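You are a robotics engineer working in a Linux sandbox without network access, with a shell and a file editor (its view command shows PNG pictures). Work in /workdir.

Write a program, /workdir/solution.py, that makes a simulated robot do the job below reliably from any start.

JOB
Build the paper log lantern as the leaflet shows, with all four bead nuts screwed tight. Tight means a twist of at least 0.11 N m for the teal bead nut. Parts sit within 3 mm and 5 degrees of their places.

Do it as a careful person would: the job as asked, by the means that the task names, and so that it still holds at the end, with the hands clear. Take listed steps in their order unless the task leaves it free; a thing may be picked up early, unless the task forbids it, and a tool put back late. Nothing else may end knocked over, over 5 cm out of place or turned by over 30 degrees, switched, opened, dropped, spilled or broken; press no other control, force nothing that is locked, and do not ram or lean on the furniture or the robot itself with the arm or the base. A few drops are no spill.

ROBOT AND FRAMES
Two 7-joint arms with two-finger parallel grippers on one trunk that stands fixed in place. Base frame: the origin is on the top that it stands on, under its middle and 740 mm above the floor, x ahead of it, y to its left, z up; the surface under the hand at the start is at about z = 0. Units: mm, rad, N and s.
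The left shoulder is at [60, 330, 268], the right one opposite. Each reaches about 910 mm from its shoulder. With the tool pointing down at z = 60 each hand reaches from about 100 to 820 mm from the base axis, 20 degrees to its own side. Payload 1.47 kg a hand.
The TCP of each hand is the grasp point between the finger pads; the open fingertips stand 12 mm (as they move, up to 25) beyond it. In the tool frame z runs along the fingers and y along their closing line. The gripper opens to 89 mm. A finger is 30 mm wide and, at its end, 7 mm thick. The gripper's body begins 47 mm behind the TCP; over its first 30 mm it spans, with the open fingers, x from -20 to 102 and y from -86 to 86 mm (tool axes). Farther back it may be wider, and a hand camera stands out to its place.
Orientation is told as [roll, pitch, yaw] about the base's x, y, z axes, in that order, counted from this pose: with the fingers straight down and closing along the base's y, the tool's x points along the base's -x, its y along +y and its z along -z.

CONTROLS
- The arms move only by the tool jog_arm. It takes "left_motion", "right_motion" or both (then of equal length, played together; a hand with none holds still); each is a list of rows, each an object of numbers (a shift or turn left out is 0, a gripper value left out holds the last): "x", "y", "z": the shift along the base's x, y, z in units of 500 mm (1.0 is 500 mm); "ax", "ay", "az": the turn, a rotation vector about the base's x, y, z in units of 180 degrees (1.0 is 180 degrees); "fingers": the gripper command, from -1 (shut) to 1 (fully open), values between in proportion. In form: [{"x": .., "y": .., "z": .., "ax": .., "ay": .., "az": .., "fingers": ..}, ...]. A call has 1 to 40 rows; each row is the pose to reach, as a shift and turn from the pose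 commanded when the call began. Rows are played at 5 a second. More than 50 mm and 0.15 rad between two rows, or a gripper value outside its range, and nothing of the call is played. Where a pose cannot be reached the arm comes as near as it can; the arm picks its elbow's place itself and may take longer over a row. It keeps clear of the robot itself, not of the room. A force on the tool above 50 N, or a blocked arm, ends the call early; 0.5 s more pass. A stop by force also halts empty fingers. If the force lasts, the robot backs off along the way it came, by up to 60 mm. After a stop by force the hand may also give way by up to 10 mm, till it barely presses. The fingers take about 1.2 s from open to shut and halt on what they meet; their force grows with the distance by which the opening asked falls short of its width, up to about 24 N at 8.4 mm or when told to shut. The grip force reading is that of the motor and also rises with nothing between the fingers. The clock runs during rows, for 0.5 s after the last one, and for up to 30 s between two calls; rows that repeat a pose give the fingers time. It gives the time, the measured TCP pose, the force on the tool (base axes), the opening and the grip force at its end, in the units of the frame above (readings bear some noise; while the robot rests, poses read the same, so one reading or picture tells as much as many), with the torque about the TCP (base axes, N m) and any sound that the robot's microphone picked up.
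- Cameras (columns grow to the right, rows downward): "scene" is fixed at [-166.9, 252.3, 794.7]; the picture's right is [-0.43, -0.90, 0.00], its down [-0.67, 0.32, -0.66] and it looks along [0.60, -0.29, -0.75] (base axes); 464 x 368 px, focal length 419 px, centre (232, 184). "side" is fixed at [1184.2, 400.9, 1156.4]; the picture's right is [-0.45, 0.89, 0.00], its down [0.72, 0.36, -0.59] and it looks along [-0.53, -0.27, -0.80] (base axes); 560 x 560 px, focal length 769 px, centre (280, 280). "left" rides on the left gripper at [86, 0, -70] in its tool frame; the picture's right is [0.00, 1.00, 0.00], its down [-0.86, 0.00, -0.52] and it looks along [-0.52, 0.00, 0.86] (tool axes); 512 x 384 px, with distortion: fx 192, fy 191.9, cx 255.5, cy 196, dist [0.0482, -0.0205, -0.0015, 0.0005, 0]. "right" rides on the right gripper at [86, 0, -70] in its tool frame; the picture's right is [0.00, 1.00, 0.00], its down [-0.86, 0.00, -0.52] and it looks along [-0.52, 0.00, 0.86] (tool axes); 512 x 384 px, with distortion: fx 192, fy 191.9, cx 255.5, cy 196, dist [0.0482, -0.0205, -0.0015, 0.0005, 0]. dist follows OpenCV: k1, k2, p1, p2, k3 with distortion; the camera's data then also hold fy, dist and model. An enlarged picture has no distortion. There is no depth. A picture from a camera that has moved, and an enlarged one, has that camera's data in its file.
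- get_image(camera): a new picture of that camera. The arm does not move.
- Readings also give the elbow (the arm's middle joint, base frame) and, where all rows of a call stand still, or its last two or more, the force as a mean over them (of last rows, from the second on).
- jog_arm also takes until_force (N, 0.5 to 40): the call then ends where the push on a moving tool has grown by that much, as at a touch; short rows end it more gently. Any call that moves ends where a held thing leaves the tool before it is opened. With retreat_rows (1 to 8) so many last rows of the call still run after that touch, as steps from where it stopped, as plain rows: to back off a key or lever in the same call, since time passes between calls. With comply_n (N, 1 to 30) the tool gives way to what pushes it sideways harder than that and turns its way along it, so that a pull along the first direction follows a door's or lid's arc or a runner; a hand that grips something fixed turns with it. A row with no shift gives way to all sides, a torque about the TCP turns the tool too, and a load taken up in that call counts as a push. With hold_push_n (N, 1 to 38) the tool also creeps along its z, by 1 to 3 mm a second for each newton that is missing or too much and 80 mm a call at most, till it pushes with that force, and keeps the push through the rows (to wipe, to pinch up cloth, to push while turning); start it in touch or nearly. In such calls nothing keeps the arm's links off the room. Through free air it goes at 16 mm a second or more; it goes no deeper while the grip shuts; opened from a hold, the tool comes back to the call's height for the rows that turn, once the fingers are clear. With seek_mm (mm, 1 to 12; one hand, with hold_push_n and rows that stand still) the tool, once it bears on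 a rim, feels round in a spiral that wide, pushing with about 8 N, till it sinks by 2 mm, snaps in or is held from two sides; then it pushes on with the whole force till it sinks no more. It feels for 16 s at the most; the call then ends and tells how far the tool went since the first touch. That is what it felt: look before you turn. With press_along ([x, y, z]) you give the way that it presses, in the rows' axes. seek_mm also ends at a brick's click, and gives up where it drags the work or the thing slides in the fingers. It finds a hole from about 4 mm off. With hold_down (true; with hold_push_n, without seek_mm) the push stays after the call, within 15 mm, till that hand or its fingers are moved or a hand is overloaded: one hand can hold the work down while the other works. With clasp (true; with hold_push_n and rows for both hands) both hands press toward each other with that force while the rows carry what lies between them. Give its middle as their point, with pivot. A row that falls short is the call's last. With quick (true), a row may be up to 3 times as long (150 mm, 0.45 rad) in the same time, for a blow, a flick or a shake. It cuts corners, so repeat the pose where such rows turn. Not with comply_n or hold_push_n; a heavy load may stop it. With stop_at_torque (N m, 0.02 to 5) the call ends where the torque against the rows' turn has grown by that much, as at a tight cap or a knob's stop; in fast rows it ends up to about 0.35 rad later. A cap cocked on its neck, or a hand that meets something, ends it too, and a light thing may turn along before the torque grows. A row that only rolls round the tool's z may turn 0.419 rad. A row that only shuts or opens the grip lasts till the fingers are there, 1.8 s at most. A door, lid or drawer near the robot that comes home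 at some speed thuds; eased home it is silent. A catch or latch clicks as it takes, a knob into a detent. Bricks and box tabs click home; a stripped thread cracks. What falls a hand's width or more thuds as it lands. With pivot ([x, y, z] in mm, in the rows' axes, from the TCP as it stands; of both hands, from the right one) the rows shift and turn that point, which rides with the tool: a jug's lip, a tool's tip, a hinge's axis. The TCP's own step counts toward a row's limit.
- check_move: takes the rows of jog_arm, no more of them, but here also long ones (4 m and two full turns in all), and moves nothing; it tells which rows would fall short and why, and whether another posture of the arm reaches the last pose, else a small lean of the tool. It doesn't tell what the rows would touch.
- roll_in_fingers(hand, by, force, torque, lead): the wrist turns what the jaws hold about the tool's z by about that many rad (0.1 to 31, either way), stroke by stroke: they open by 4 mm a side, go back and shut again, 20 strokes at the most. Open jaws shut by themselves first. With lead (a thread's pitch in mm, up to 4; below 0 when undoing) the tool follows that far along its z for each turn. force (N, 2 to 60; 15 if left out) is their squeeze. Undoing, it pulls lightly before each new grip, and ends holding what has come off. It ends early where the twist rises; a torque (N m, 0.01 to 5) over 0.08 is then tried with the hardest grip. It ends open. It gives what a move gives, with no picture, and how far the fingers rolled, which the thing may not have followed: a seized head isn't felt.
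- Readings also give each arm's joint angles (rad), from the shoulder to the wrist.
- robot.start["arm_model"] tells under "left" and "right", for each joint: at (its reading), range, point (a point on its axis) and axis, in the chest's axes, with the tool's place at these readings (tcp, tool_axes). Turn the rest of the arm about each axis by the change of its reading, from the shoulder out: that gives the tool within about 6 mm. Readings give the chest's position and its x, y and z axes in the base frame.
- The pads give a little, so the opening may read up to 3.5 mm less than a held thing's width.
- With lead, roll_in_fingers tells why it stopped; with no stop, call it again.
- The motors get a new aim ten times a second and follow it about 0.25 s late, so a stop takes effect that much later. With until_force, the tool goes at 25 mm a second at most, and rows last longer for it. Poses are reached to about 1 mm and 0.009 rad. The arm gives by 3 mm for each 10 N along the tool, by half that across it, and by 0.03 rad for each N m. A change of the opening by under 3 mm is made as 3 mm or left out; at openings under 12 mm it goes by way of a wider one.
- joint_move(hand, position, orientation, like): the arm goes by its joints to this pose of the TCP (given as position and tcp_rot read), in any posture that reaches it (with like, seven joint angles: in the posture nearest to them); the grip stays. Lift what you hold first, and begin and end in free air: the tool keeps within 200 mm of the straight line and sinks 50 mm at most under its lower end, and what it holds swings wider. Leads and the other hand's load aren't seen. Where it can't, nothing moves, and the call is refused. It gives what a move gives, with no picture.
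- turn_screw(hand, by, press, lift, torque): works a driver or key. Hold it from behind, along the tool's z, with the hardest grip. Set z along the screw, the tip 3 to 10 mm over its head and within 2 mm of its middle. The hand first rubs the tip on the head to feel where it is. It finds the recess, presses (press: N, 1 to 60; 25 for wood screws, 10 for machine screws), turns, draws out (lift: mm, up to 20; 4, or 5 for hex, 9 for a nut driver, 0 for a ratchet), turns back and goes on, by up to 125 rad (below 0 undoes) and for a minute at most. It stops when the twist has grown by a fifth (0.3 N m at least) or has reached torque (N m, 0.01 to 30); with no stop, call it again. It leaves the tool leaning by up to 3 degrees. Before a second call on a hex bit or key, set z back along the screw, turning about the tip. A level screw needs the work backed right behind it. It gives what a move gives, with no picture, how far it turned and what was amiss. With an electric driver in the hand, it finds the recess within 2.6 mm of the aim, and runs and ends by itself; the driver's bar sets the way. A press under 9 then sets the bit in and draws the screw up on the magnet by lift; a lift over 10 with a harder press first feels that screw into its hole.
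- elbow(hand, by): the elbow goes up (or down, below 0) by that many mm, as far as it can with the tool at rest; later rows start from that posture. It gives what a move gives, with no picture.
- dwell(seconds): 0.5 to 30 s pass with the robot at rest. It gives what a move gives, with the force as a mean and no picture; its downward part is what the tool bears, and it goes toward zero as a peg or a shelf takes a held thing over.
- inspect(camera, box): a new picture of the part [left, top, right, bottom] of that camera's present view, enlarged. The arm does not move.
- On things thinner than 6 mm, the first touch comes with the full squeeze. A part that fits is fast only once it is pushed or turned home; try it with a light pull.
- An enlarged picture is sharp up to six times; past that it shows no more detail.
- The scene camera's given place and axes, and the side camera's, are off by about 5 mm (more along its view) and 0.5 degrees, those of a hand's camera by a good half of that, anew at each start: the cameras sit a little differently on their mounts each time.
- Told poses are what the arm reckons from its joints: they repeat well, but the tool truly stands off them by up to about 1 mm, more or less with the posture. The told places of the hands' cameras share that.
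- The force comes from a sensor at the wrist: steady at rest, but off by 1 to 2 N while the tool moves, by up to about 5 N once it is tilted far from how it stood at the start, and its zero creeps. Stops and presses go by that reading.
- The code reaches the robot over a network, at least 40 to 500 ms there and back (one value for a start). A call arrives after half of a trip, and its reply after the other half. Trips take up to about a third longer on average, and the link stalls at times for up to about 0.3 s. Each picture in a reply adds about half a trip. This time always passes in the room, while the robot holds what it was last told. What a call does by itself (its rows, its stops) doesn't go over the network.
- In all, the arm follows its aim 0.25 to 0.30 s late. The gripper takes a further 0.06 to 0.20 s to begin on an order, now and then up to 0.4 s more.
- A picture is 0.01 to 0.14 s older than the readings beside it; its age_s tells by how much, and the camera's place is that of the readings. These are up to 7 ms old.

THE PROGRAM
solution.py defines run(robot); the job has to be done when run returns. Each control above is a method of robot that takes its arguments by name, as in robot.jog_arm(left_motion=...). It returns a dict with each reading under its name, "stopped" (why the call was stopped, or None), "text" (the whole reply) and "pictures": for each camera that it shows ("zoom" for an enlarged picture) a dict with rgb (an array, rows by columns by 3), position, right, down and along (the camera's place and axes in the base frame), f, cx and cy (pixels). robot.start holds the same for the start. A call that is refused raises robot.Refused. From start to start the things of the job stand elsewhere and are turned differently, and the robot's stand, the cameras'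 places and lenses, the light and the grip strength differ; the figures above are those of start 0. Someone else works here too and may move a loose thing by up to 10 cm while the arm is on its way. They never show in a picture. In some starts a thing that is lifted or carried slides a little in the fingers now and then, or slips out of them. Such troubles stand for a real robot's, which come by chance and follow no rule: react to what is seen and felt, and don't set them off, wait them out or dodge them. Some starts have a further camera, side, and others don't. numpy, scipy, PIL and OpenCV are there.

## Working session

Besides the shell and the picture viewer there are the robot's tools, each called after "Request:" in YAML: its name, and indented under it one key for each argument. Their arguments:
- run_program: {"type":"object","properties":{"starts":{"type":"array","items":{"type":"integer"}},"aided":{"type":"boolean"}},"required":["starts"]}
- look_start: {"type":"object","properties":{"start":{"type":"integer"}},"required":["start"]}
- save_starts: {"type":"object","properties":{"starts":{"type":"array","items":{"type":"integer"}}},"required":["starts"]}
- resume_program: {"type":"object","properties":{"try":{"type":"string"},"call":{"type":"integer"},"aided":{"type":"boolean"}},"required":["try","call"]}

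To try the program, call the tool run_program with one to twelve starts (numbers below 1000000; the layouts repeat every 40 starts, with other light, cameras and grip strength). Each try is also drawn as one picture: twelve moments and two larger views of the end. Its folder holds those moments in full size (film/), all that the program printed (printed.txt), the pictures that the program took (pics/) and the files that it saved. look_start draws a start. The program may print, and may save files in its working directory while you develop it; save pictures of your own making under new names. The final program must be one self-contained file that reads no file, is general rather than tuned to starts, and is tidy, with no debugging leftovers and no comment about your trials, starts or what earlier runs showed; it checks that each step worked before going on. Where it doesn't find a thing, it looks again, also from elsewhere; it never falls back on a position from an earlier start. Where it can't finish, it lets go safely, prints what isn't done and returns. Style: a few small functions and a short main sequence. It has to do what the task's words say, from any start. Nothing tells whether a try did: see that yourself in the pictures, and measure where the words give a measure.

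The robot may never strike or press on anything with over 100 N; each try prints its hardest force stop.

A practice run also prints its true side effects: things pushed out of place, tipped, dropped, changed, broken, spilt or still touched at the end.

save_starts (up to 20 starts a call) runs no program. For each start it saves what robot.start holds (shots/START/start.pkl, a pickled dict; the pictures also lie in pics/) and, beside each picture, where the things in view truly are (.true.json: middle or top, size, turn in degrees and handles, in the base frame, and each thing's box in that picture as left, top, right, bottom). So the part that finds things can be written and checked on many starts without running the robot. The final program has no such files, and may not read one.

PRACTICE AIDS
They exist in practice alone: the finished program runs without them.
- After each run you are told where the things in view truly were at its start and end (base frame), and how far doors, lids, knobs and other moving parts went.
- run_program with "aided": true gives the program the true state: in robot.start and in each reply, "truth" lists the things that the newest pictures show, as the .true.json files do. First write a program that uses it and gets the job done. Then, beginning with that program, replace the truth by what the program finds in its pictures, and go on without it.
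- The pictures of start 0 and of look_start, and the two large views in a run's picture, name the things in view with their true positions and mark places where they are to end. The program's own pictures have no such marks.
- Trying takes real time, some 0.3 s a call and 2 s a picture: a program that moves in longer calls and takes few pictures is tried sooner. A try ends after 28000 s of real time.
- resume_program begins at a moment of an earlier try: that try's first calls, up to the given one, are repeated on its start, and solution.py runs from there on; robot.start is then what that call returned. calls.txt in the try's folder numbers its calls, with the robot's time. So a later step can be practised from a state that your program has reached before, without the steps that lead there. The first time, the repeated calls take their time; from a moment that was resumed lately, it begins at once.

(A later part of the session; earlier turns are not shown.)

View /workdir/pics/m.png

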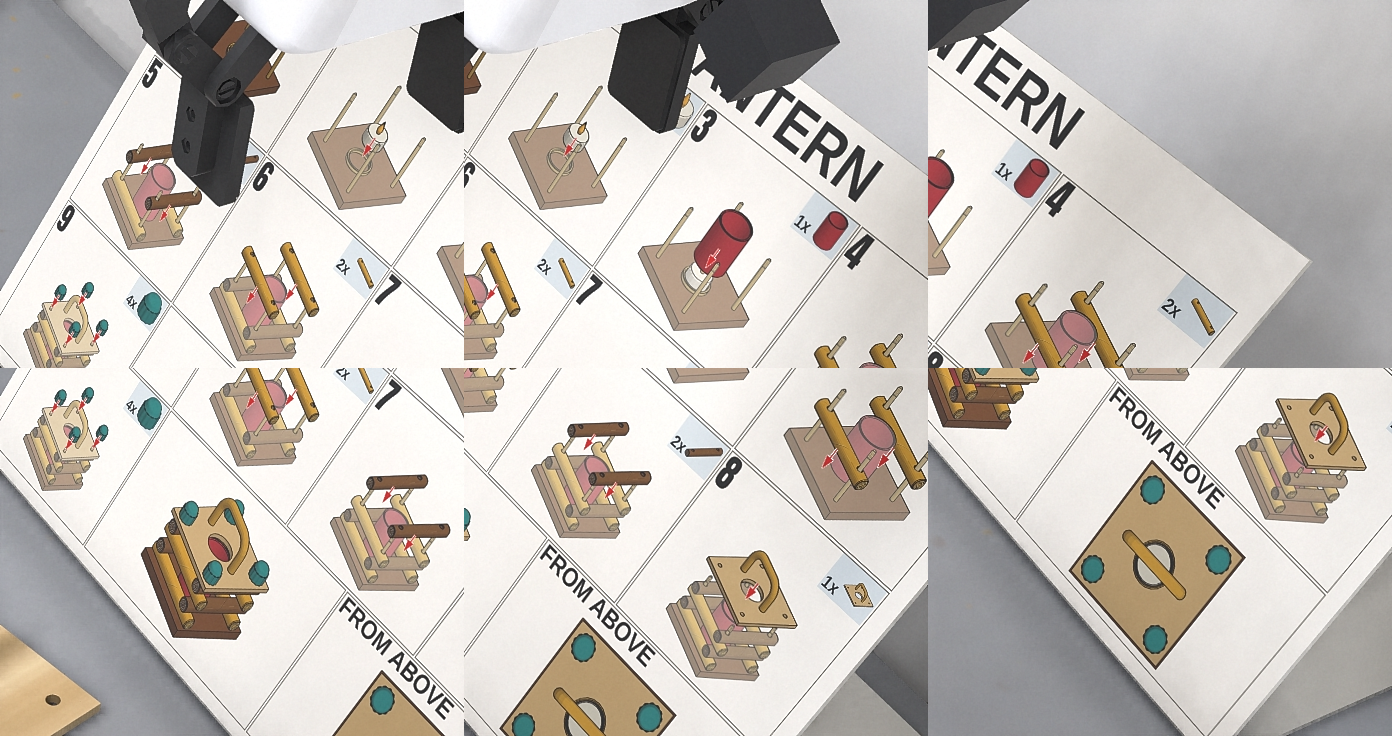

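View /workdir/runs/003_start0/film.png

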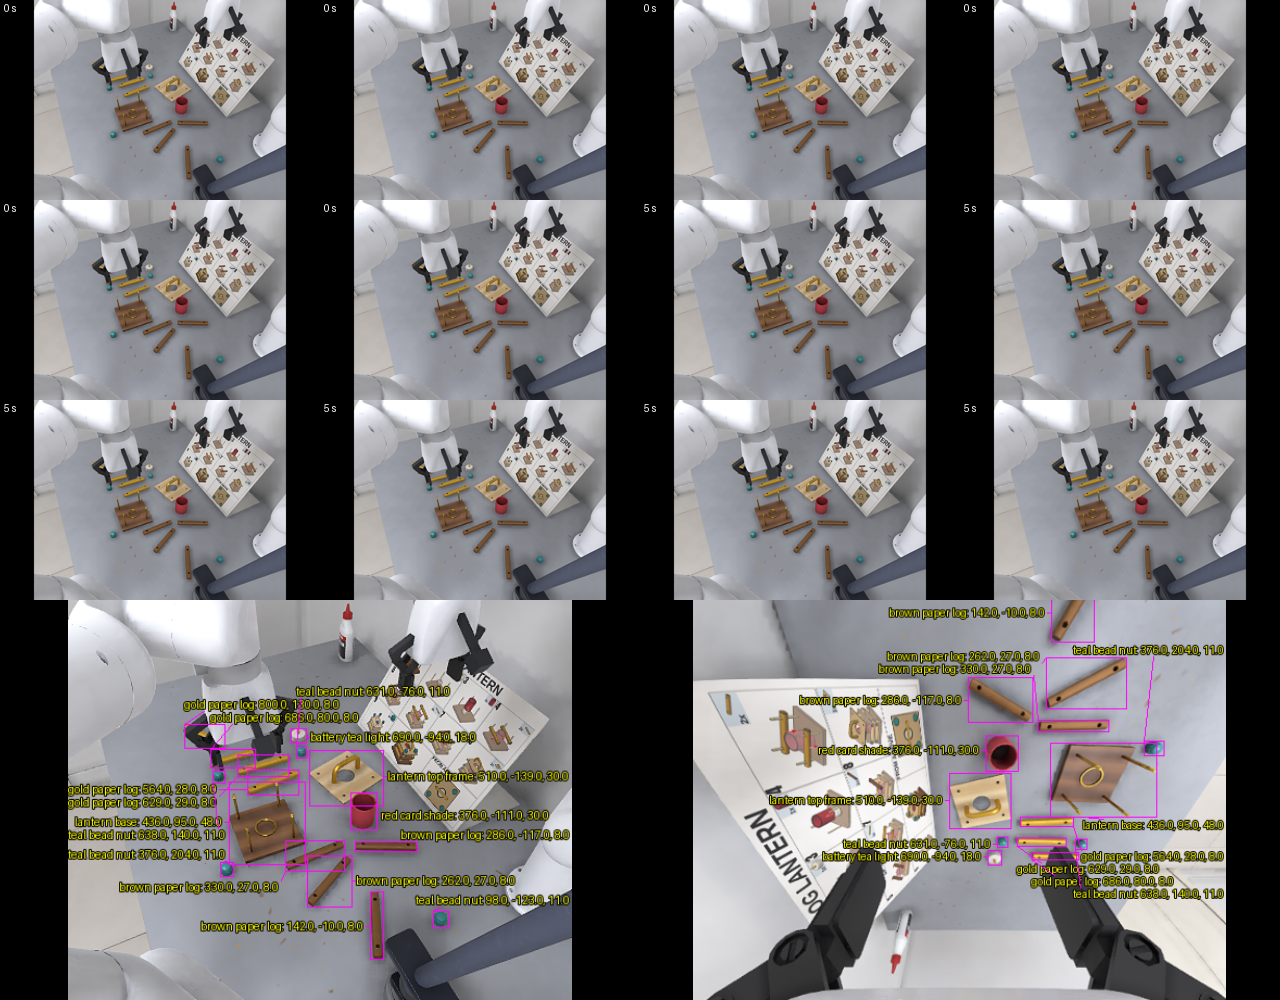

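```bash
cd /workdir; cat > tools.py <<'E'
import pickle, json, glob, numpy as np
def load(i):
    s=pickle.load(open(f'/workdir/shots/{i}/start.pkl','rb'))
    th={}
    for f in glob.glob(f'/workdir/shots/{i}/pics/*.true.json'):
        for t in json.load(open(f))['things']:
            th[(t['name'],tuple(t['centre']))]=t
    return s,list(th.values())
E
python3 - <<'E'
from tools import *
import collections
D=collections.defaultdict(list)
for i in range(40):
    s,th=load(i)
    b=[t for t in th if t['name']=='lantern base'][0]
    f=[t for t in th if t['name']=='lantern top frame'][0]
    print(i,len(th),list(s['pictures']),b['centre'],b['yaw'],b['size'],f['centre'],f['yaw'],'L',s['left_position'],'R',s['right_position'],s['pictures']['scene']['position'], s['chest position'])
    for t in th: D[t['name']].append(t['centre']+[t['yaw']]+t['size']+[t['tilt']])
for k,v in D.items():
    v=np.array(v); print(k,len(v),v.min(0),v.max(0))
E
```

```text
0 16 ['scene', 'right', 'left', 'side'] [436.0, 95.0, 48.0] -93.0 [132.0, 132.0, 95.0] [510.0, -139.0, 30.0] -76.0 L [371.7, 124.1, 301.9] R [341.3, -191.7, 364.2] [-166.9  252.3  794.7] [-0.1, -0.1, 268.2]
1 16 ['scene', 'right', 'left', 'side'] [252.0, 265.0, 48.0] 79.0 [132.0, 132.0, 95.0] [415.0, 239.0, 30.0] -86.0 L [372.1, 383.1, 298.6] R [462.3, 19.0, 321.1] [ 544.5 -780.6  863.1] [0.0, -0.0, 268.1]
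2 16 ['scene', 'right', 'left', 'side'] [291.0, -268.0, 48.0] 39.0 [132.0, 132.0, 95.0] [441.0, -147.0, 30.0] -40.0 L [462.8, -9.8, 317.4] R [350.4, -449.0, 377.6] [ 755.9 -952.   705.3] [-0.1, 0.1, 268.0]
3 16 ['scene', 'right', 'left', 'side'] [450.0, 28.0, 48.0] 180.0 [132.0, 132.0, 95.0] [449.0, -142.0, 30.0] -179.0 L [425.0, 183.4, 277.3] R [342.5, -189.8, 350.2] [1019.5  396.9  778.5] [0.0, -0.1, 267.9]
4 16 ['scene', 'right', 'left', 'side'] [439.0, 31.0, 48.0] -178.0 [132.0, 132.0, 95.0] [478.0, -126.0, 30.0] -179.0 L [342.9, 188.9, 361.1] R [381.7, -87.3, 310.7] [976.5 434.6 893.6] [0.0, -0.1, 268.0]
5 16 ['scene', 'right', 'left', 'side'] [303.0, 203.0, 48.0] 59.0 [132.0, 132.0, 95.0] [414.0, 81.0, 30.0] -135.0 L [385.8, 411.5, 293.7] R [462.9, 8.4, 320.5] [1088.7  548.  1106.6] [-0.0, 0.0, 268.0]
6 16 ['scene', 'right', 'left', 'side'] [477.0, 58.0, 48.0] -22.0 [132.0, 132.0, 95.0] [455.0, -161.0, 30.0] -6.0 L [372.8, 119.5, 359.5] R [351.7, -172.5, 338.5] [925.3 220.2 902.8] [-0.1, 0.0, 268.2]
7 16 ['scene', 'right', 'left', 'side'] [234.0, 389.0, 48.0] -18.0 [132.0, 132.0, 95.0] [414.0, 152.0, 30.0] -135.0 L [452.3, 490.1, 347.8] R [390.1, 42.3, 325.4] [823.9 521.7 905.7] [-0.2, 0.1, 268.0]
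8 16 ['scene', 'right', 'left', 'side'] [272.0, -150.0, 48.0] -90.0 [132.0, 132.0, 95.0] [437.0, -87.0, 30.0] 7.0 L [316.4, -49.6, 379.8] R [383.4, -401.1, 345.3] [272.9 592.5 637.6] [-0.0, 0.1, 268.0]
9 16 ['scene', 'right', 'left', 'side'] [321.0, 268.0, 48.0] -136.0 [132.0, 132.0, 95.0] [433.0, 119.0, 30.0] -36.0 L [363.6, 391.6, 311.5] R [462.9, 5.3, 333.7] [1017.   495.8 1129.2] [0.1, 0.0, 267.9]
10 16 ['scene', 'right', 'left', 'side'] [460.0, 74.0, 48.0] -162.0 [132.0, 132.0, 95.0] [445.0, -179.0, 30.0] 0.0 L [348.8, 177.4, 332.1] R [436.1, -154.7, 289.1] [1009.6  461.7  806. ] [0.0, 0.1, 267.9]
11 16 ['scene', 'right', 'left', 'side'] [222.0, -121.0, 48.0] -93.0 [132.0, 132.0, 95.0] [385.0, -100.0, 30.0] -90.0 L [462.6, -2.5, 350.3] R [353.2, -342.8, 357.6] [ 619.1 -766.4  688.1] [-0.1, -0.0, 268.1]
12 16 ['scene', 'right', 'left', 'side'] [407.0, 153.0, 48.0] -40.0 [132.0, 132.0, 95.0] [440.0, -110.0, 30.0] 3.0 L [334.6, 203.4, 376.4] R [373.9, -117.3, 365.5] [1003.2  547.4 1255.4] [-0.0, 0.0, 267.9]
13 16 ['scene', 'right', 'left', 'side'] [384.0, 100.0, 48.0] -83.0 [132.0, 132.0, 95.0] [396.0, -147.0, 30.0] 47.0 L [330.3, 210.5, 377.0] R [378.5, -101.0, 337.1] [889.7 524.3 757.3] [0.0, -0.0, 268.0]
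14 16 ['scene', 'right', 'left', 'side'] [519.0, 106.0, 48.0] 89.0 [132.0, 132.0, 95.0] [459.0, -164.0, 30.0] -92.0 L [402.4, 228.8, 329.9] R [357.1, -161.5, 363.1] [1176.4  329.7  719.5] [0.2, -0.0, 268.1]
15 16 ['scene', 'right', 'left', 'side'] [413.0, 94.0, 48.0] -158.0 [132.0, 132.0, 95.0] [455.0, -145.0, 30.0] 8.0 L [352.9, 170.6, 326.0] R [352.4, -170.7, 340.6] [1158.2  260.5  663. ] [-0.0, 0.1, 268.1]
16 16 ['scene', 'right', 'left', 'side'] [447.0, 117.0, 48.0] 16.0 [132.0, 132.0, 95.0] [447.0, -100.0, 30.0] -149.0 L [414.6, 205.9, 310.5] R [368.5, -132.1, 366.9] [1158.3  535.8 1149.6] [0.1, -0.1, 268.1]
17 16 ['scene', 'right', 'left', 'side'] [457.0, 126.0, 48.0] -108.0 [132.0, 132.0, 95.0] [438.0, -151.0, 30.0] -108.0 L [353.8, 167.1, 369.0] R [358.5, -157.8, 356.9] [1282.8  593.9  978.6] [0.1, -0.0, 267.9]
18 16 ['scene', 'right', 'left', 'side'] [259.0, 238.0, 48.0] -134.0 [132.0, 132.0, 95.0] [378.0, 117.0, 30.0] -135.0 L [360.7, 557.5, 292.9] R [388.4, 49.5, 283.5] [904.8 635.5 686.3] [-0.1, -0.1, 268.0]
19 16 ['scene', 'right', 'left', 'side'] [453.0, 126.0, 48.0] 179.0 [132.0, 132.0, 95.0] [457.0, -151.0, 30.0] -178.0 L [467.1, 223.9, 296.3] R [426.4, -179.2, 291.4] [981.4 630.  653.5] [0.2, -0.1, 267.9]
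20 16 ['scene', 'right', 'left', 'side'] [442.0, 115.0, 48.0] -178.0 [132.0, 132.0, 95.0] [450.0, -135.0, 30.0] -180.0 L [382.9, 81.6, 320.5] R [407.7, -218.5, 271.4] [-231.3  170.4  715.9] [-0.0, -0.1, 268.0]
21 16 ['scene', 'right', 'left', 'side'] [230.0, 272.0, 48.0] -133.0 [132.0, 132.0, 95.0] [407.0, 104.0, 30.0] 134.0 L [383.2, 399.3, 328.5] R [461.0, -33.9, 350.0] [603.7 983.2 672.9] [-0.1, 0.2, 268.1]
22 16 ['scene', 'right', 'left', 'side'] [468.0, 46.0, 48.0] 85.0 [132.0, 132.0, 95.0] [436.0, -143.0, 30.0] 164.0 L [435.7, 155.2, 272.7] R [356.6, -162.1, 380.6] [1128.8  191.   741. ] [0.2, -0.0, 268.1]
23 16 ['scene', 'right', 'left', 'side'] [226.0, 263.0, 48.0] -89.0 [132.0, 132.0, 95.0] [444.0, 252.0, 30.0] -94.0 L [401.4, 443.9, 275.4] R [387.0, 60.8, 321.5] [-225.4 1241.7  960.6] [-0.0, 0.1, 268.1]
24 16 ['scene', 'right', 'left', 'side'] [499.0, 119.0, 48.0] -12.0 [132.0, 132.0, 95.0] [441.0, -141.0, 30.0] -34.0 L [344.1, 186.6, 367.0] R [369.7, -128.6, 347.7] [938.9 261.8 936.8] [0.0, -0.1, 267.9]
25 16 ['scene', 'right', 'left', 'side'] [450.0, 28.0, 48.0] 180.0 [132.0, 132.0, 95.0] [537.0, -141.0, 30.0] -63.0 L [423.5, 186.6, 285.6] R [420.4, -192.7, 283.2] [1205.3  428.6  643.5] [0.0, 0.0, 268.0]
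26 16 ['scene', 'right', 'left', 'side'] [211.0, 137.0, 48.0] -15.0 [132.0, 132.0, 95.0] [446.0, 141.0, 30.0] -91.0 L [415.1, 412.1, 345.9] R [461.7, 19.3, 362.6] [ 435.3 -552.8  700.8] [0.1, -0.1, 268.1]
27 16 ['scene', 'right', 'left', 'side'] [444.0, 21.0, 48.0] -178.0 [132.0, 132.0, 95.0] [439.0, -150.0, 30.0] 180.0 L [445.0, 125.9, 287.1] R [403.1, -227.4, 278.3] [1362.   709.3  859.2] [0.1, -0.0, 267.9]
28 16 ['scene', 'right', 'left', 'side'] [450.0, 28.0, 48.0] 180.0 [132.0, 132.0, 95.0] [430.0, -149.0, 30.0] -176.0 L [400.5, 231.5, 358.3] R [426.3, -180.5, 281.8] [989.6 343.5 813.3] [0.1, -0.0, 268.1]
29 16 ['scene', 'right', 'left', 'side'] [507.0, 139.0, 48.0] -98.0 [132.0, 132.0, 95.0] [438.0, -132.0, 30.0] 4.0 L [405.7, 221.9, 283.3] R [378.7, -98.5, 311.2] [1358.8  442.8 1081.7] [0.0, 0.1, 268.0]
30 16 ['scene', 'right', 'left', 'side'] [469.0, 18.0, 48.0] 174.0 [132.0, 132.0, 95.0] [442.0, -135.0, 30.0] 180.0 L [368.1, 133.4, 336.3] R [368.8, -131.4, 323.4] [1143.5  445.3  662.4] [0.1, -0.1, 268.0]
31 16 ['scene', 'right', 'left', 'side'] [184.0, -29.0, 48.0] 162.0 [132.0, 132.0, 95.0] [463.0, -58.0, 30.0] -95.0 L [462.7, -17.4, 303.2] R [380.3, -460.3, 297.9] [374.4 633.9 789.6] [-0.0, 0.0, 267.9]
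32 16 ['scene', 'right', 'left', 'side'] [517.0, 168.0, 48.0] 146.0 [132.0, 132.0, 95.0] [481.0, -163.0, 30.0] 102.0 L [449.3, 236.1, 317.8] R [426.6, -178.9, 284.3] [1241.9  261.3  695.9] [0.0, 0.0, 267.9]
33 16 ['scene', 'right', 'left', 'side'] [234.0, 333.0, 48.0] -44.0 [132.0, 132.0, 95.0] [414.0, 152.0, 30.0] -135.0 L [364.0, 377.4, 310.2] R [463.1, 10.5, 297.5] [485.7 957.8 799.4] [-0.1, -0.0, 268.0]
34 16 ['scene', 'right', 'left', 'side'] [469.0, 19.0, 48.0] 176.0 [132.0, 132.0, 95.0] [446.0, -142.0, 30.0] -175.0 L [449.6, 237.9, 298.7] R [351.3, -173.3, 377.2] [1125.5  349.4  811.4] [-0.0, -0.1, 268.0]
35 16 ['scene', 'right', 'left', 'side'] [463.0, 41.0, 48.0] -178.0 [132.0, 132.0, 95.0] [435.0, -135.0, 30.0] 30.0 L [405.5, 223.9, 274.7] R [356.9, -160.8, 350.1] [1261.3  189.9  658.7] [0.1, 0.0, 268.0]
36 16 ['scene', 'right', 'left', 'side'] [458.0, 125.0, 48.0] 23.0 [132.0, 132.0, 95.0] [458.0, -52.0, 30.0] -172.0 L [418.7, 198.6, 295.3] R [435.5, -156.8, 298.6] [1231.8  236.3  667.4] [-0.1, 0.0, 268.0]
37 16 ['scene', 'right', 'left', 'side'] [284.0, 254.0, 48.0] 3.0 [132.0, 132.0, 95.0] [454.0, 164.0, 30.0] -87.0 L [353.1, 498.0, 341.6] R [388.2, 51.7, 318.7] [674.  678.7 903.8] [-0.1, -0.1, 267.9]
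38 16 ['scene', 'right', 'left', 'side'] [298.0, -267.0, 48.0] -45.0 [132.0, 132.0, 95.0] [410.0, -131.0, 30.0] -38.0 L [455.3, -79.4, 274.5] R [402.3, -470.9, 288.7] [ 899.7 -552.   834.4] [-0.0, -0.1, 267.9]
39 16 ['scene', 'right', 'left', 'side'] [436.0, 52.0, 48.0] 157.0 [132.0, 132.0, 95.0] [449.0, -150.0, 30.0] -169.0 L [406.8, 220.1, 277.8] R [361.7, -151.4, 367.8] [-313.9  341.2  710.4] [-0.1, 0.0, 268.2]
lantern base 40 [ 184. -268.   48. -178.  132.  132.   95.    0.] [519. 389.  48. 180. 132. 132.  95.   0.]
battery tea light 40 [  30. -234.   18. -161.   38.   38.   35.    0.] [845. 526.  18. 157.  38.  38.  35.   0.]
red card shade 40 [  76. -528.   30. -171.   54.   54.   60.    0.] [645. 122.  30. 172.  54.  54.  60.   0.]
gold paper log 160 [  70. -371.    8. -180.  128.   18.   16.    0.] [857. 621.   8. 179. 128.  18.  16.   0.]
brown paper log 160 [  41. -536.    8. -176.  128.   18.   16.    0.] [628. 398.   8. 178. 128.  18.  16.   0.]
lantern top frame 40 [ 378. -179.   30. -180.  128.  128.   60.    0.] [537. 252.  30. 180. 128. 128.  60.   0.]
teal bead nut 160 [  20. -574.   11. -173.   25.   25.   22.    0.] [796. 546.  11. 179.  25.  25.  22.   0.]
```

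```bash
cd /workdir; cat >> tools.py <<'E'
import cv2
def project(p,P):
    P=np.asarray(P,float); d=P-p['position']
    x=d@p['right']; y=d@p['down']; z=d@p['along']
    z=np.where(z>1,z,np.nan)
    x=x/z;y=y/z
    if 'dist' in p:
        k1,k2,p1,p2,k3=p['dist']; r2=x*x+y*y
        k=1+k1*r2+k2*r2*r2+k3*r2**3
        k=np.where(r2<3.2,k,np.nan)
        x,y=x*k+2*p1*x*y+p2*(r2+2*x*x), y*k+p1*(r2+2*y*y)+2*p2*x*y
    return np.stack([p['f']*x+p['cx'],p.get('fy',p['f'])*y+p['cy']],-1)
def topdown(p,z=0,x0=-200,x1=1000,y0=-750,y1=750,res=3):
    X,Y=np.meshgrid(np.arange(x1,x0,-res),np.arange(y1,y0,-res),indexing='ij')
    uv=project(p,np.stack([X,Y,0*X+z],-1)).astype(np.float32)
    uv=np.nan_to_num(uv,nan=-10)
    return cv2.remap(p['rgb'],uv[...,0]-.5,uv[...,1]-.5,cv2.INTER_LINEAR)
E
python3 - <<'E'
from tools import *
from PIL import Image
for k,ids in enumerate([range(0,12),range(12,24),range(24,40)]):
    ims=[]
    for i in ids:
        s,th=load(i)
        im=topdown(s['pictures']['side'])
        im2=topdown(s['pictures']['scene'])
        im=np.where((im.sum(-1)==0)[...,None],im2,im).copy()
        f=lambda x,y:(int((750-y)/3),int((1000-x)/3))
        for t in th:
            cv2.circle(im,f(*t['centre'][:2]),2,(255,0,255),-1)
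        for y in (330,-330): cv2.circle(im,f(60,y),20,(255,0,0),1)
        cv2.circle(im,f(0,0),4,(255,0,0),1)
        cv2.putText(im,str(i),(5,25),0,.9,(255,255,0),2)
        ims.append(im)
    M=np.vstack([np.hstack(ims[j:j+4]) for j in range(0,len(ims),4)])
    Image.fromarray(M).save(f'pics/top{k}.png')
E
```

```text
(no output)
```

View /workdir/pics/top0.png

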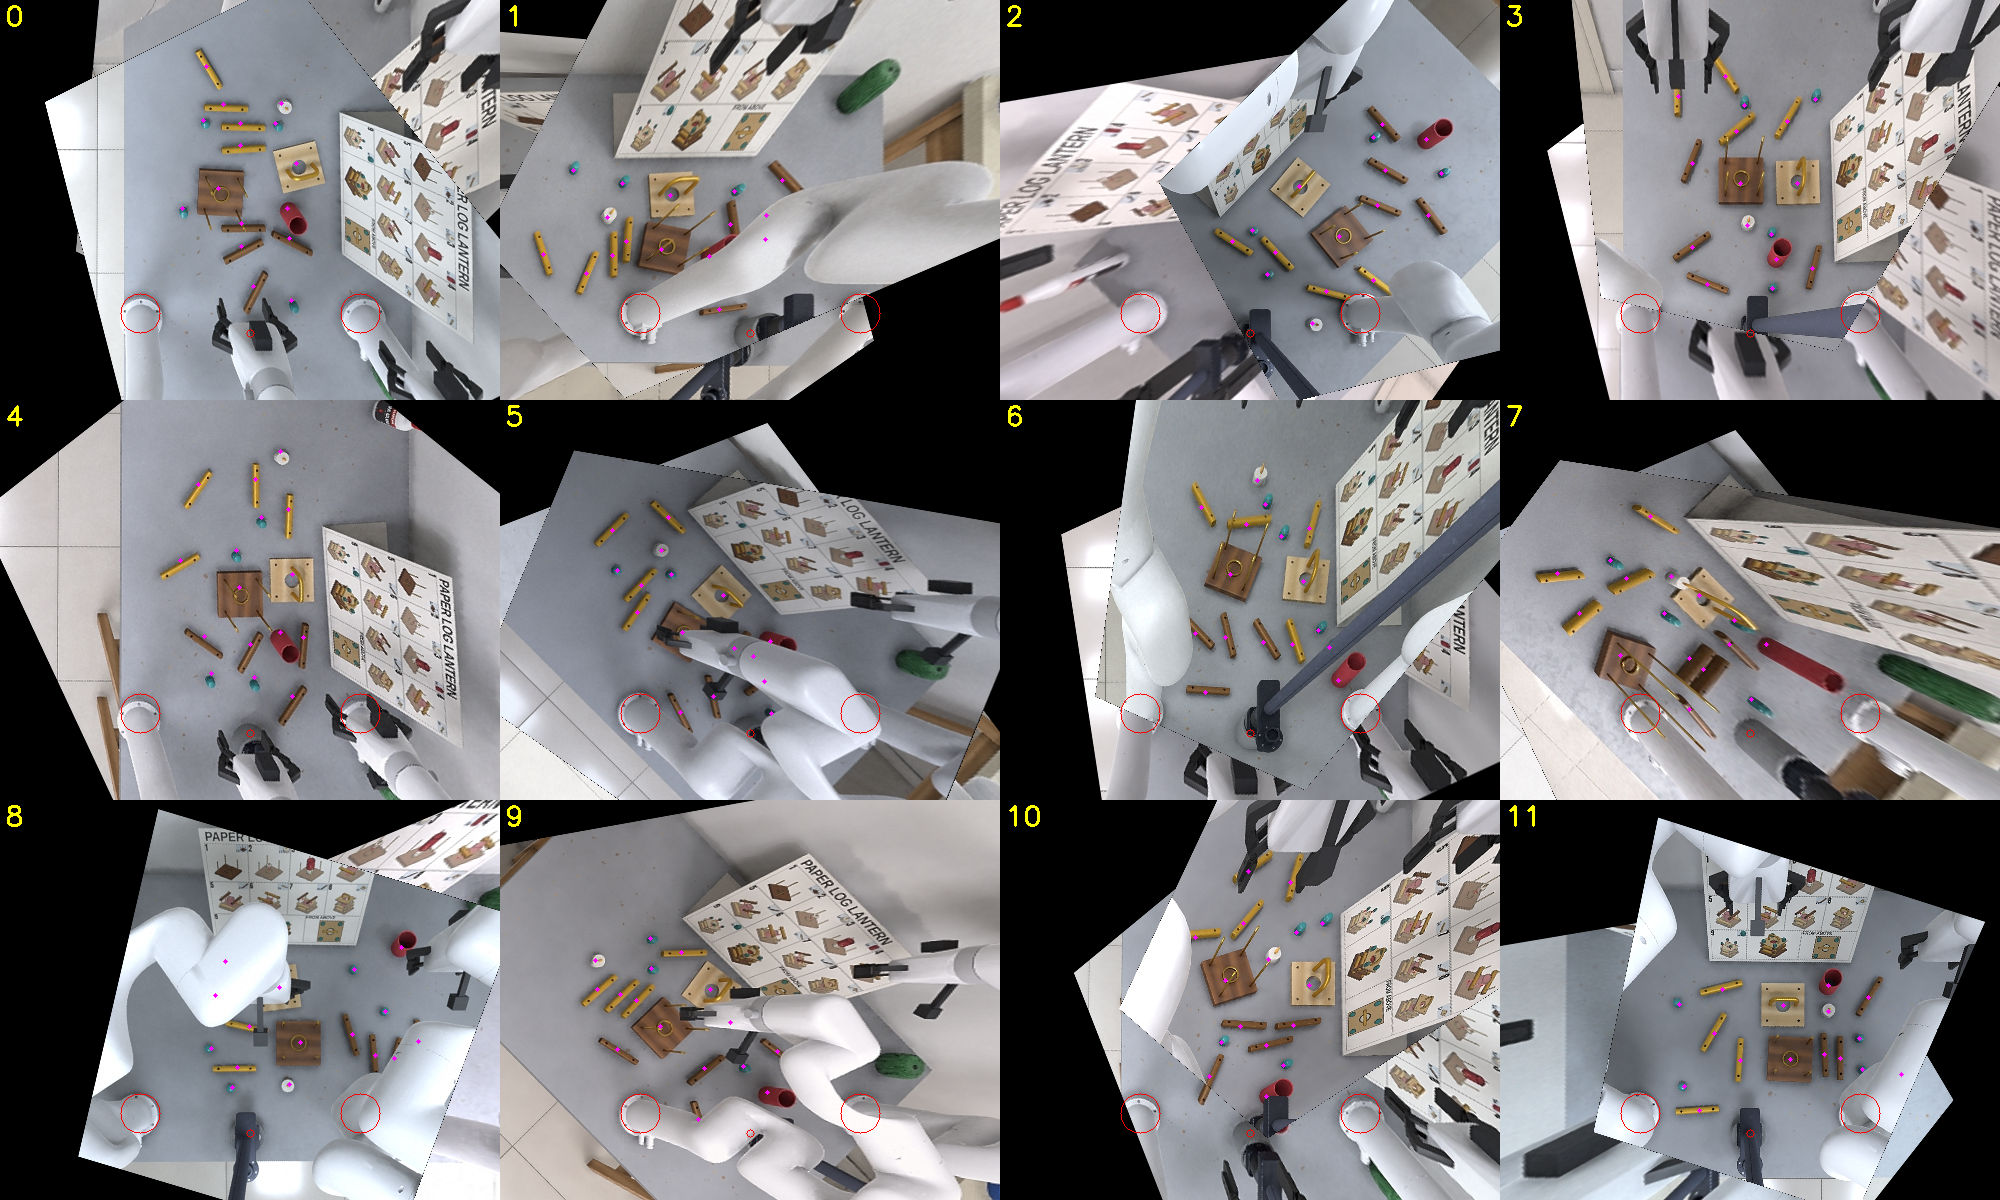

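View /workdir/pics/top1.png

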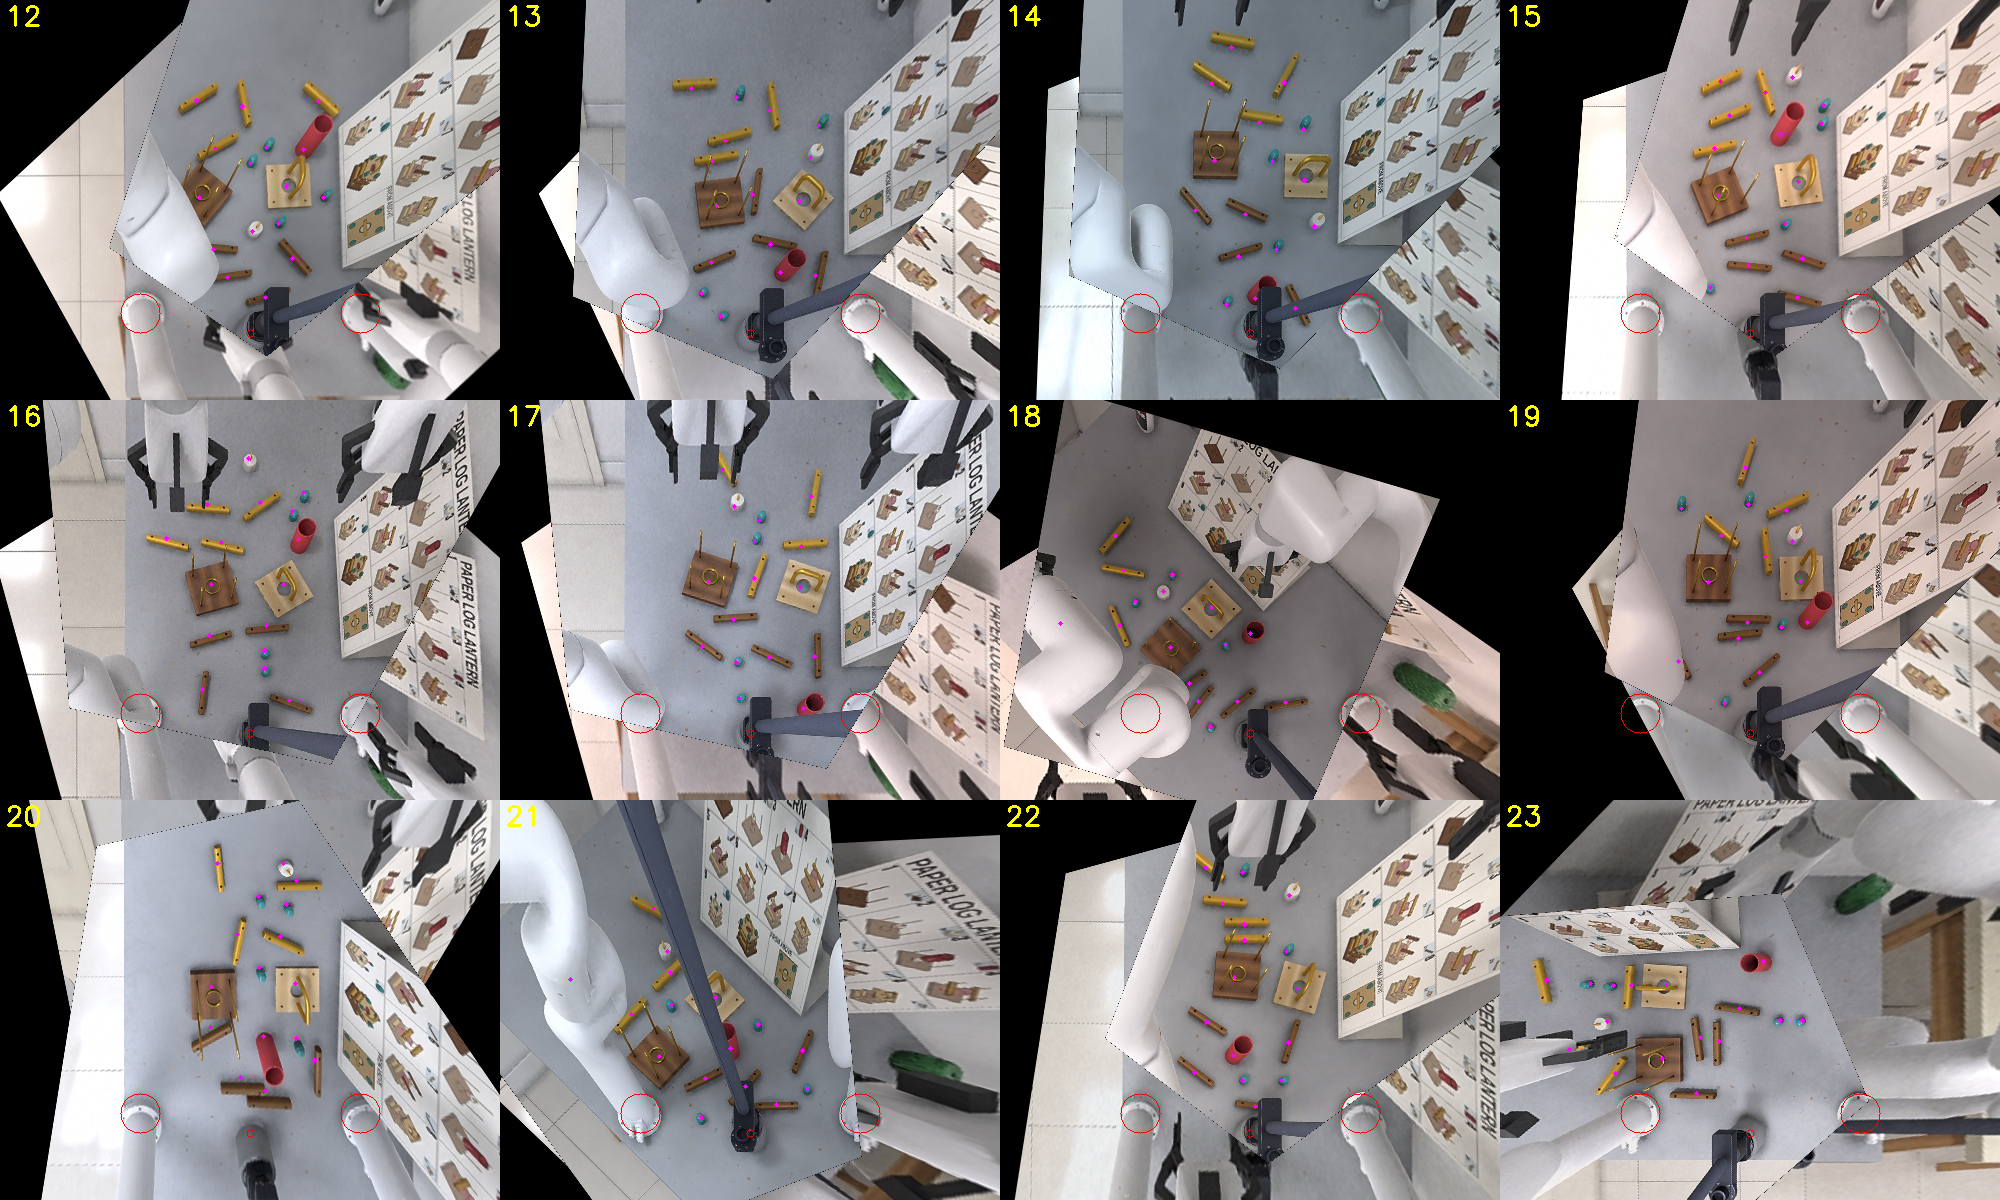

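View /workdir/pics/top2.png

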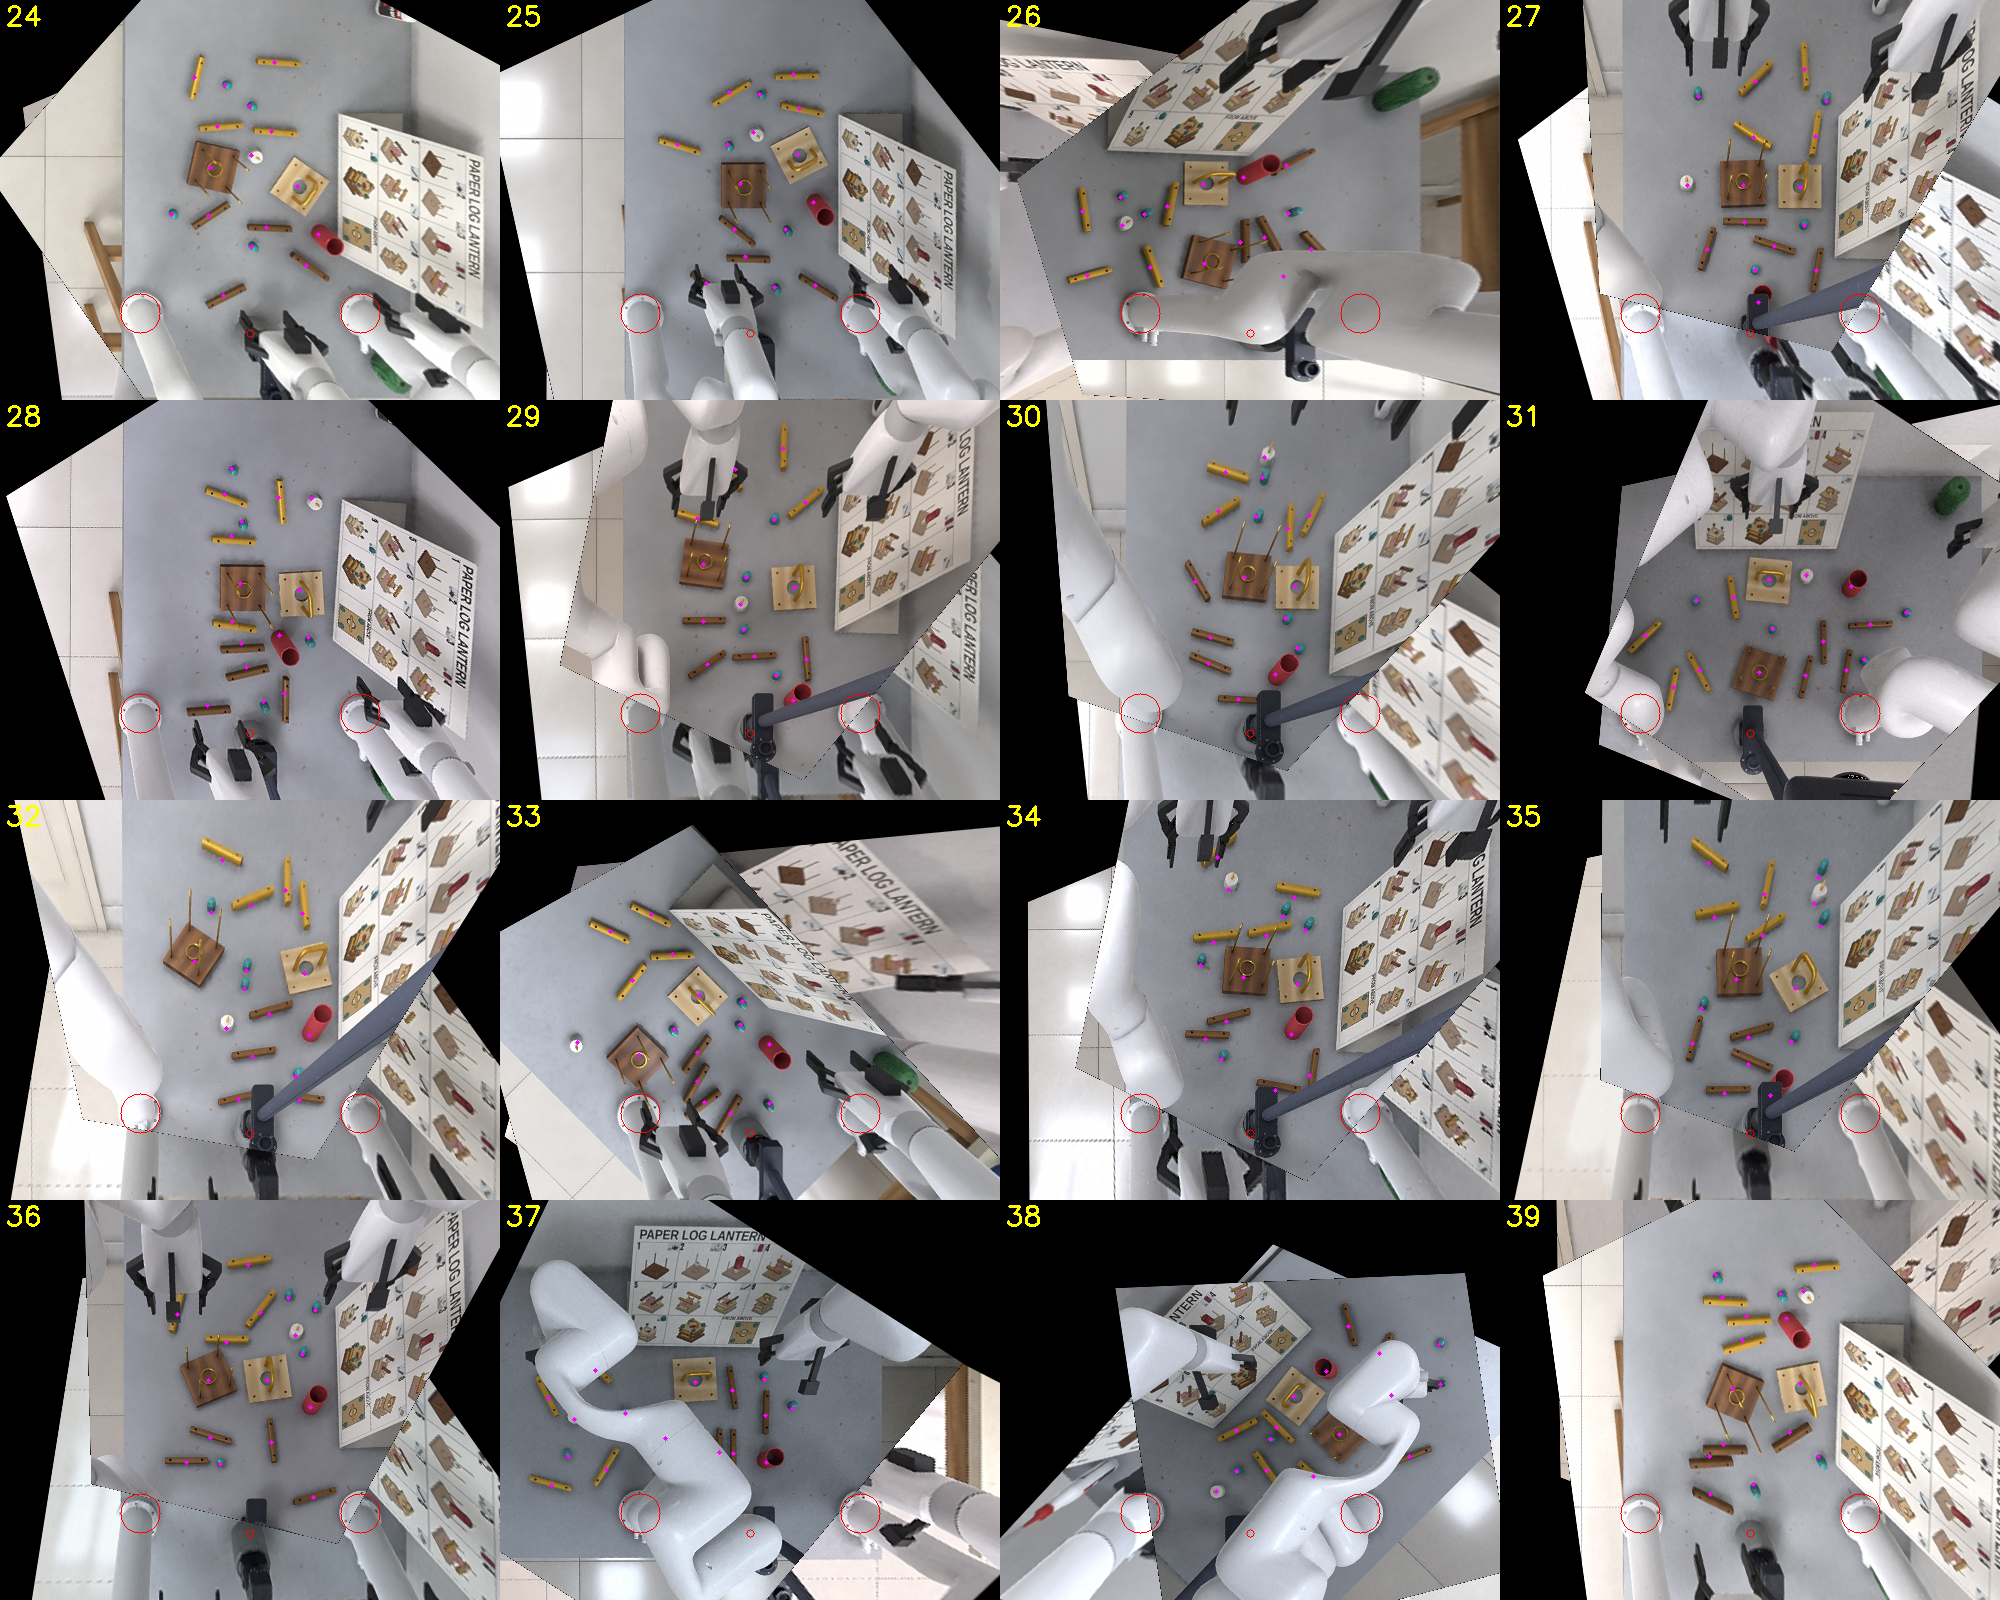

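```bash
cd /workdir; cat > solution.py <<'E'
import numpy as np, time, os
from scipy.spatial.transform import Rotation as Rot
def proj(p,P):
    d=np.asarray(P,float)-p['position']
    return np.array([d@p['right'],d@p['down']])/(d@p['along'])*p['f']+[p['cx'],p['cy']]
def run(robot):
    print(os.getcwd(), os.listdir('.'))
    p=robot.start['pictures']['side']
    print(robot.start['truth'][:2])
    import cv2
    r=robot.inspect(camera='side', box=[0,0,560,560])
E
python3 - <<'E'
from PIL import Image
M=Image.new('RGB',(560*3,560))
for k,i in enumerate((37,8,31)): M.paste(Image.open(f'/workdir/shots/{i}/pics/000_side.png'),(560*k,0))
M.save('/workdir/pics/m.png')
E
```

```text
(no output)
```

View /workdir/pics/m.png

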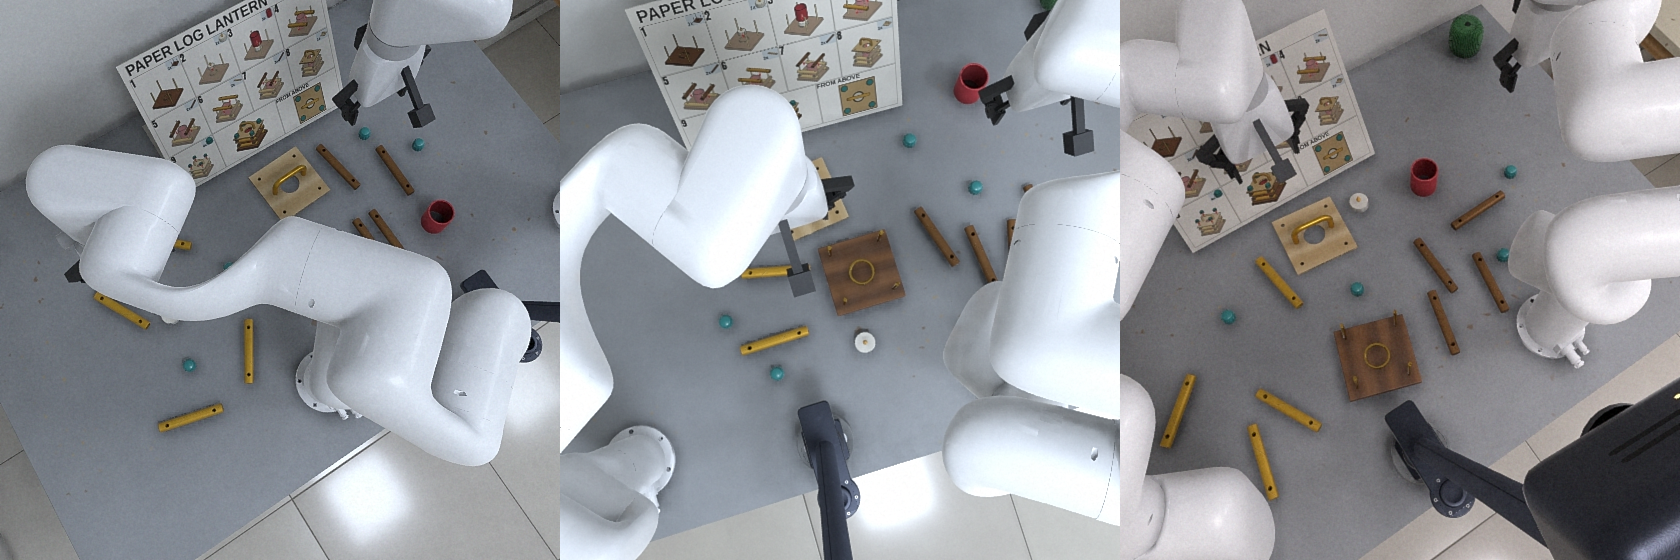

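```bash
cd /workdir; cat > solution.py <<'E'
import numpy as np, time, os
def run(robot):
    print(os.getcwd(), os.listdir('.'))
    for y in (-10,60,120):
        for x in (110,190,270):
            r=robot.inspect(camera='side', box=[x,max(y,0),x+93,max(y,0)+93])
    r=robot.inspect(camera='side', box=[240,135,340,235])
E
```

```text
(no output)
```

Request:
run_program:
  starts: [37]
  aided: true

```text
start 37: the program ran to its end; ended at 2 s after 10 calls; force stops 0; side effects: none; picture: runs/004_start37/film.png
truly, at the start (base frame, mm): lantern base middle [284.0, 254.0, 48.0], turned 3.0 degrees; battery tea light middle [341.0, 526.0, 18.0], turned 125.0 degrees; red card shade middle [214.0, -49.0, 30.0], turned -162.0 degrees; gold paper log middle [489.0, 464.0, 8.0], turned -133.0 degrees; gold paper log middle [143.0, 595.0, 8.0], turned 75.0 degrees; brown paper log middle [429.0, 53.0, 8.0], turned 8.0 degrees; brown paper log middle [242.0, 91.0, 8.0], turned 0.0 degrees; gold paper log middle [193.0, 431.0, 8.0], turned 148.0 degrees; gold paper log middle [404.0, 606.0, 8.0], turned -153.0 degrees; brown paper log middle [240.0, 51.0, 8.0], turned 0.0 degrees; brown paper log middle [355.0, -47.0, 8.0], turned 178.0 degrees; lantern top frame middle [454.0, 164.0, 30.0], turned -87.0 degrees; teal bead nut middle [232.0, 546.0, 11.0], turned -157.0 degrees; teal bead nut middle [360.0, 373.0, 11.0], turned 120.0 degrees; teal bead nut middle [463.0, -42.0, 11.0], turned 163.0 degrees; teal bead nut middle [376.0, -126.0, 11.0], turned 0.0 degrees
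truly, at the end (base frame, mm): lantern base middle [284.0, 254.0, 48.0], turned 3.0 degrees; battery tea light middle [341.0, 526.0, 18.0], turned 125.0 degrees; red card shade middle [214.0, -49.0, 30.0], turned -162.0 degrees; gold paper log middle [489.0, 464.0, 8.0], turned -133.0 degrees; gold paper log middle [143.0, 595.0, 8.0], turned 75.0 degrees; brown paper log middle [429.0, 53.0, 8.0], turned 8.0 degrees; brown paper log middle [242.0, 91.0, 8.0], turned 0.0 degrees; gold paper log middle [193.0, 431.0, 8.0], turned 148.0 degrees; gold paper log middle [404.0, 606.0, 8.0], turned -153.0 degrees; brown paper log middle [240.0, 51.0, 8.0], turned 0.0 degrees; brown paper log middle [355.0, -47.0, 8.0], turned 178.0 degrees; lantern top frame middle [454.0, 164.0, 30.0], turned -87.0 degrees; teal bead nut middle [232.0, 546.0, 11.0], turned -157.0 degrees; teal bead nut middle [360.0, 373.0, 11.0], turned 120.0 degrees; teal bead nut middle [463.0, -42.0, 11.0], turned 163.0 degrees; teal bead nut middle [376.0, -126.0, 11.0], turned 0.0 degrees
/workdir/runs/004_start37 ['.link', 'solution.py', 'printed.txt', 'pics']
```

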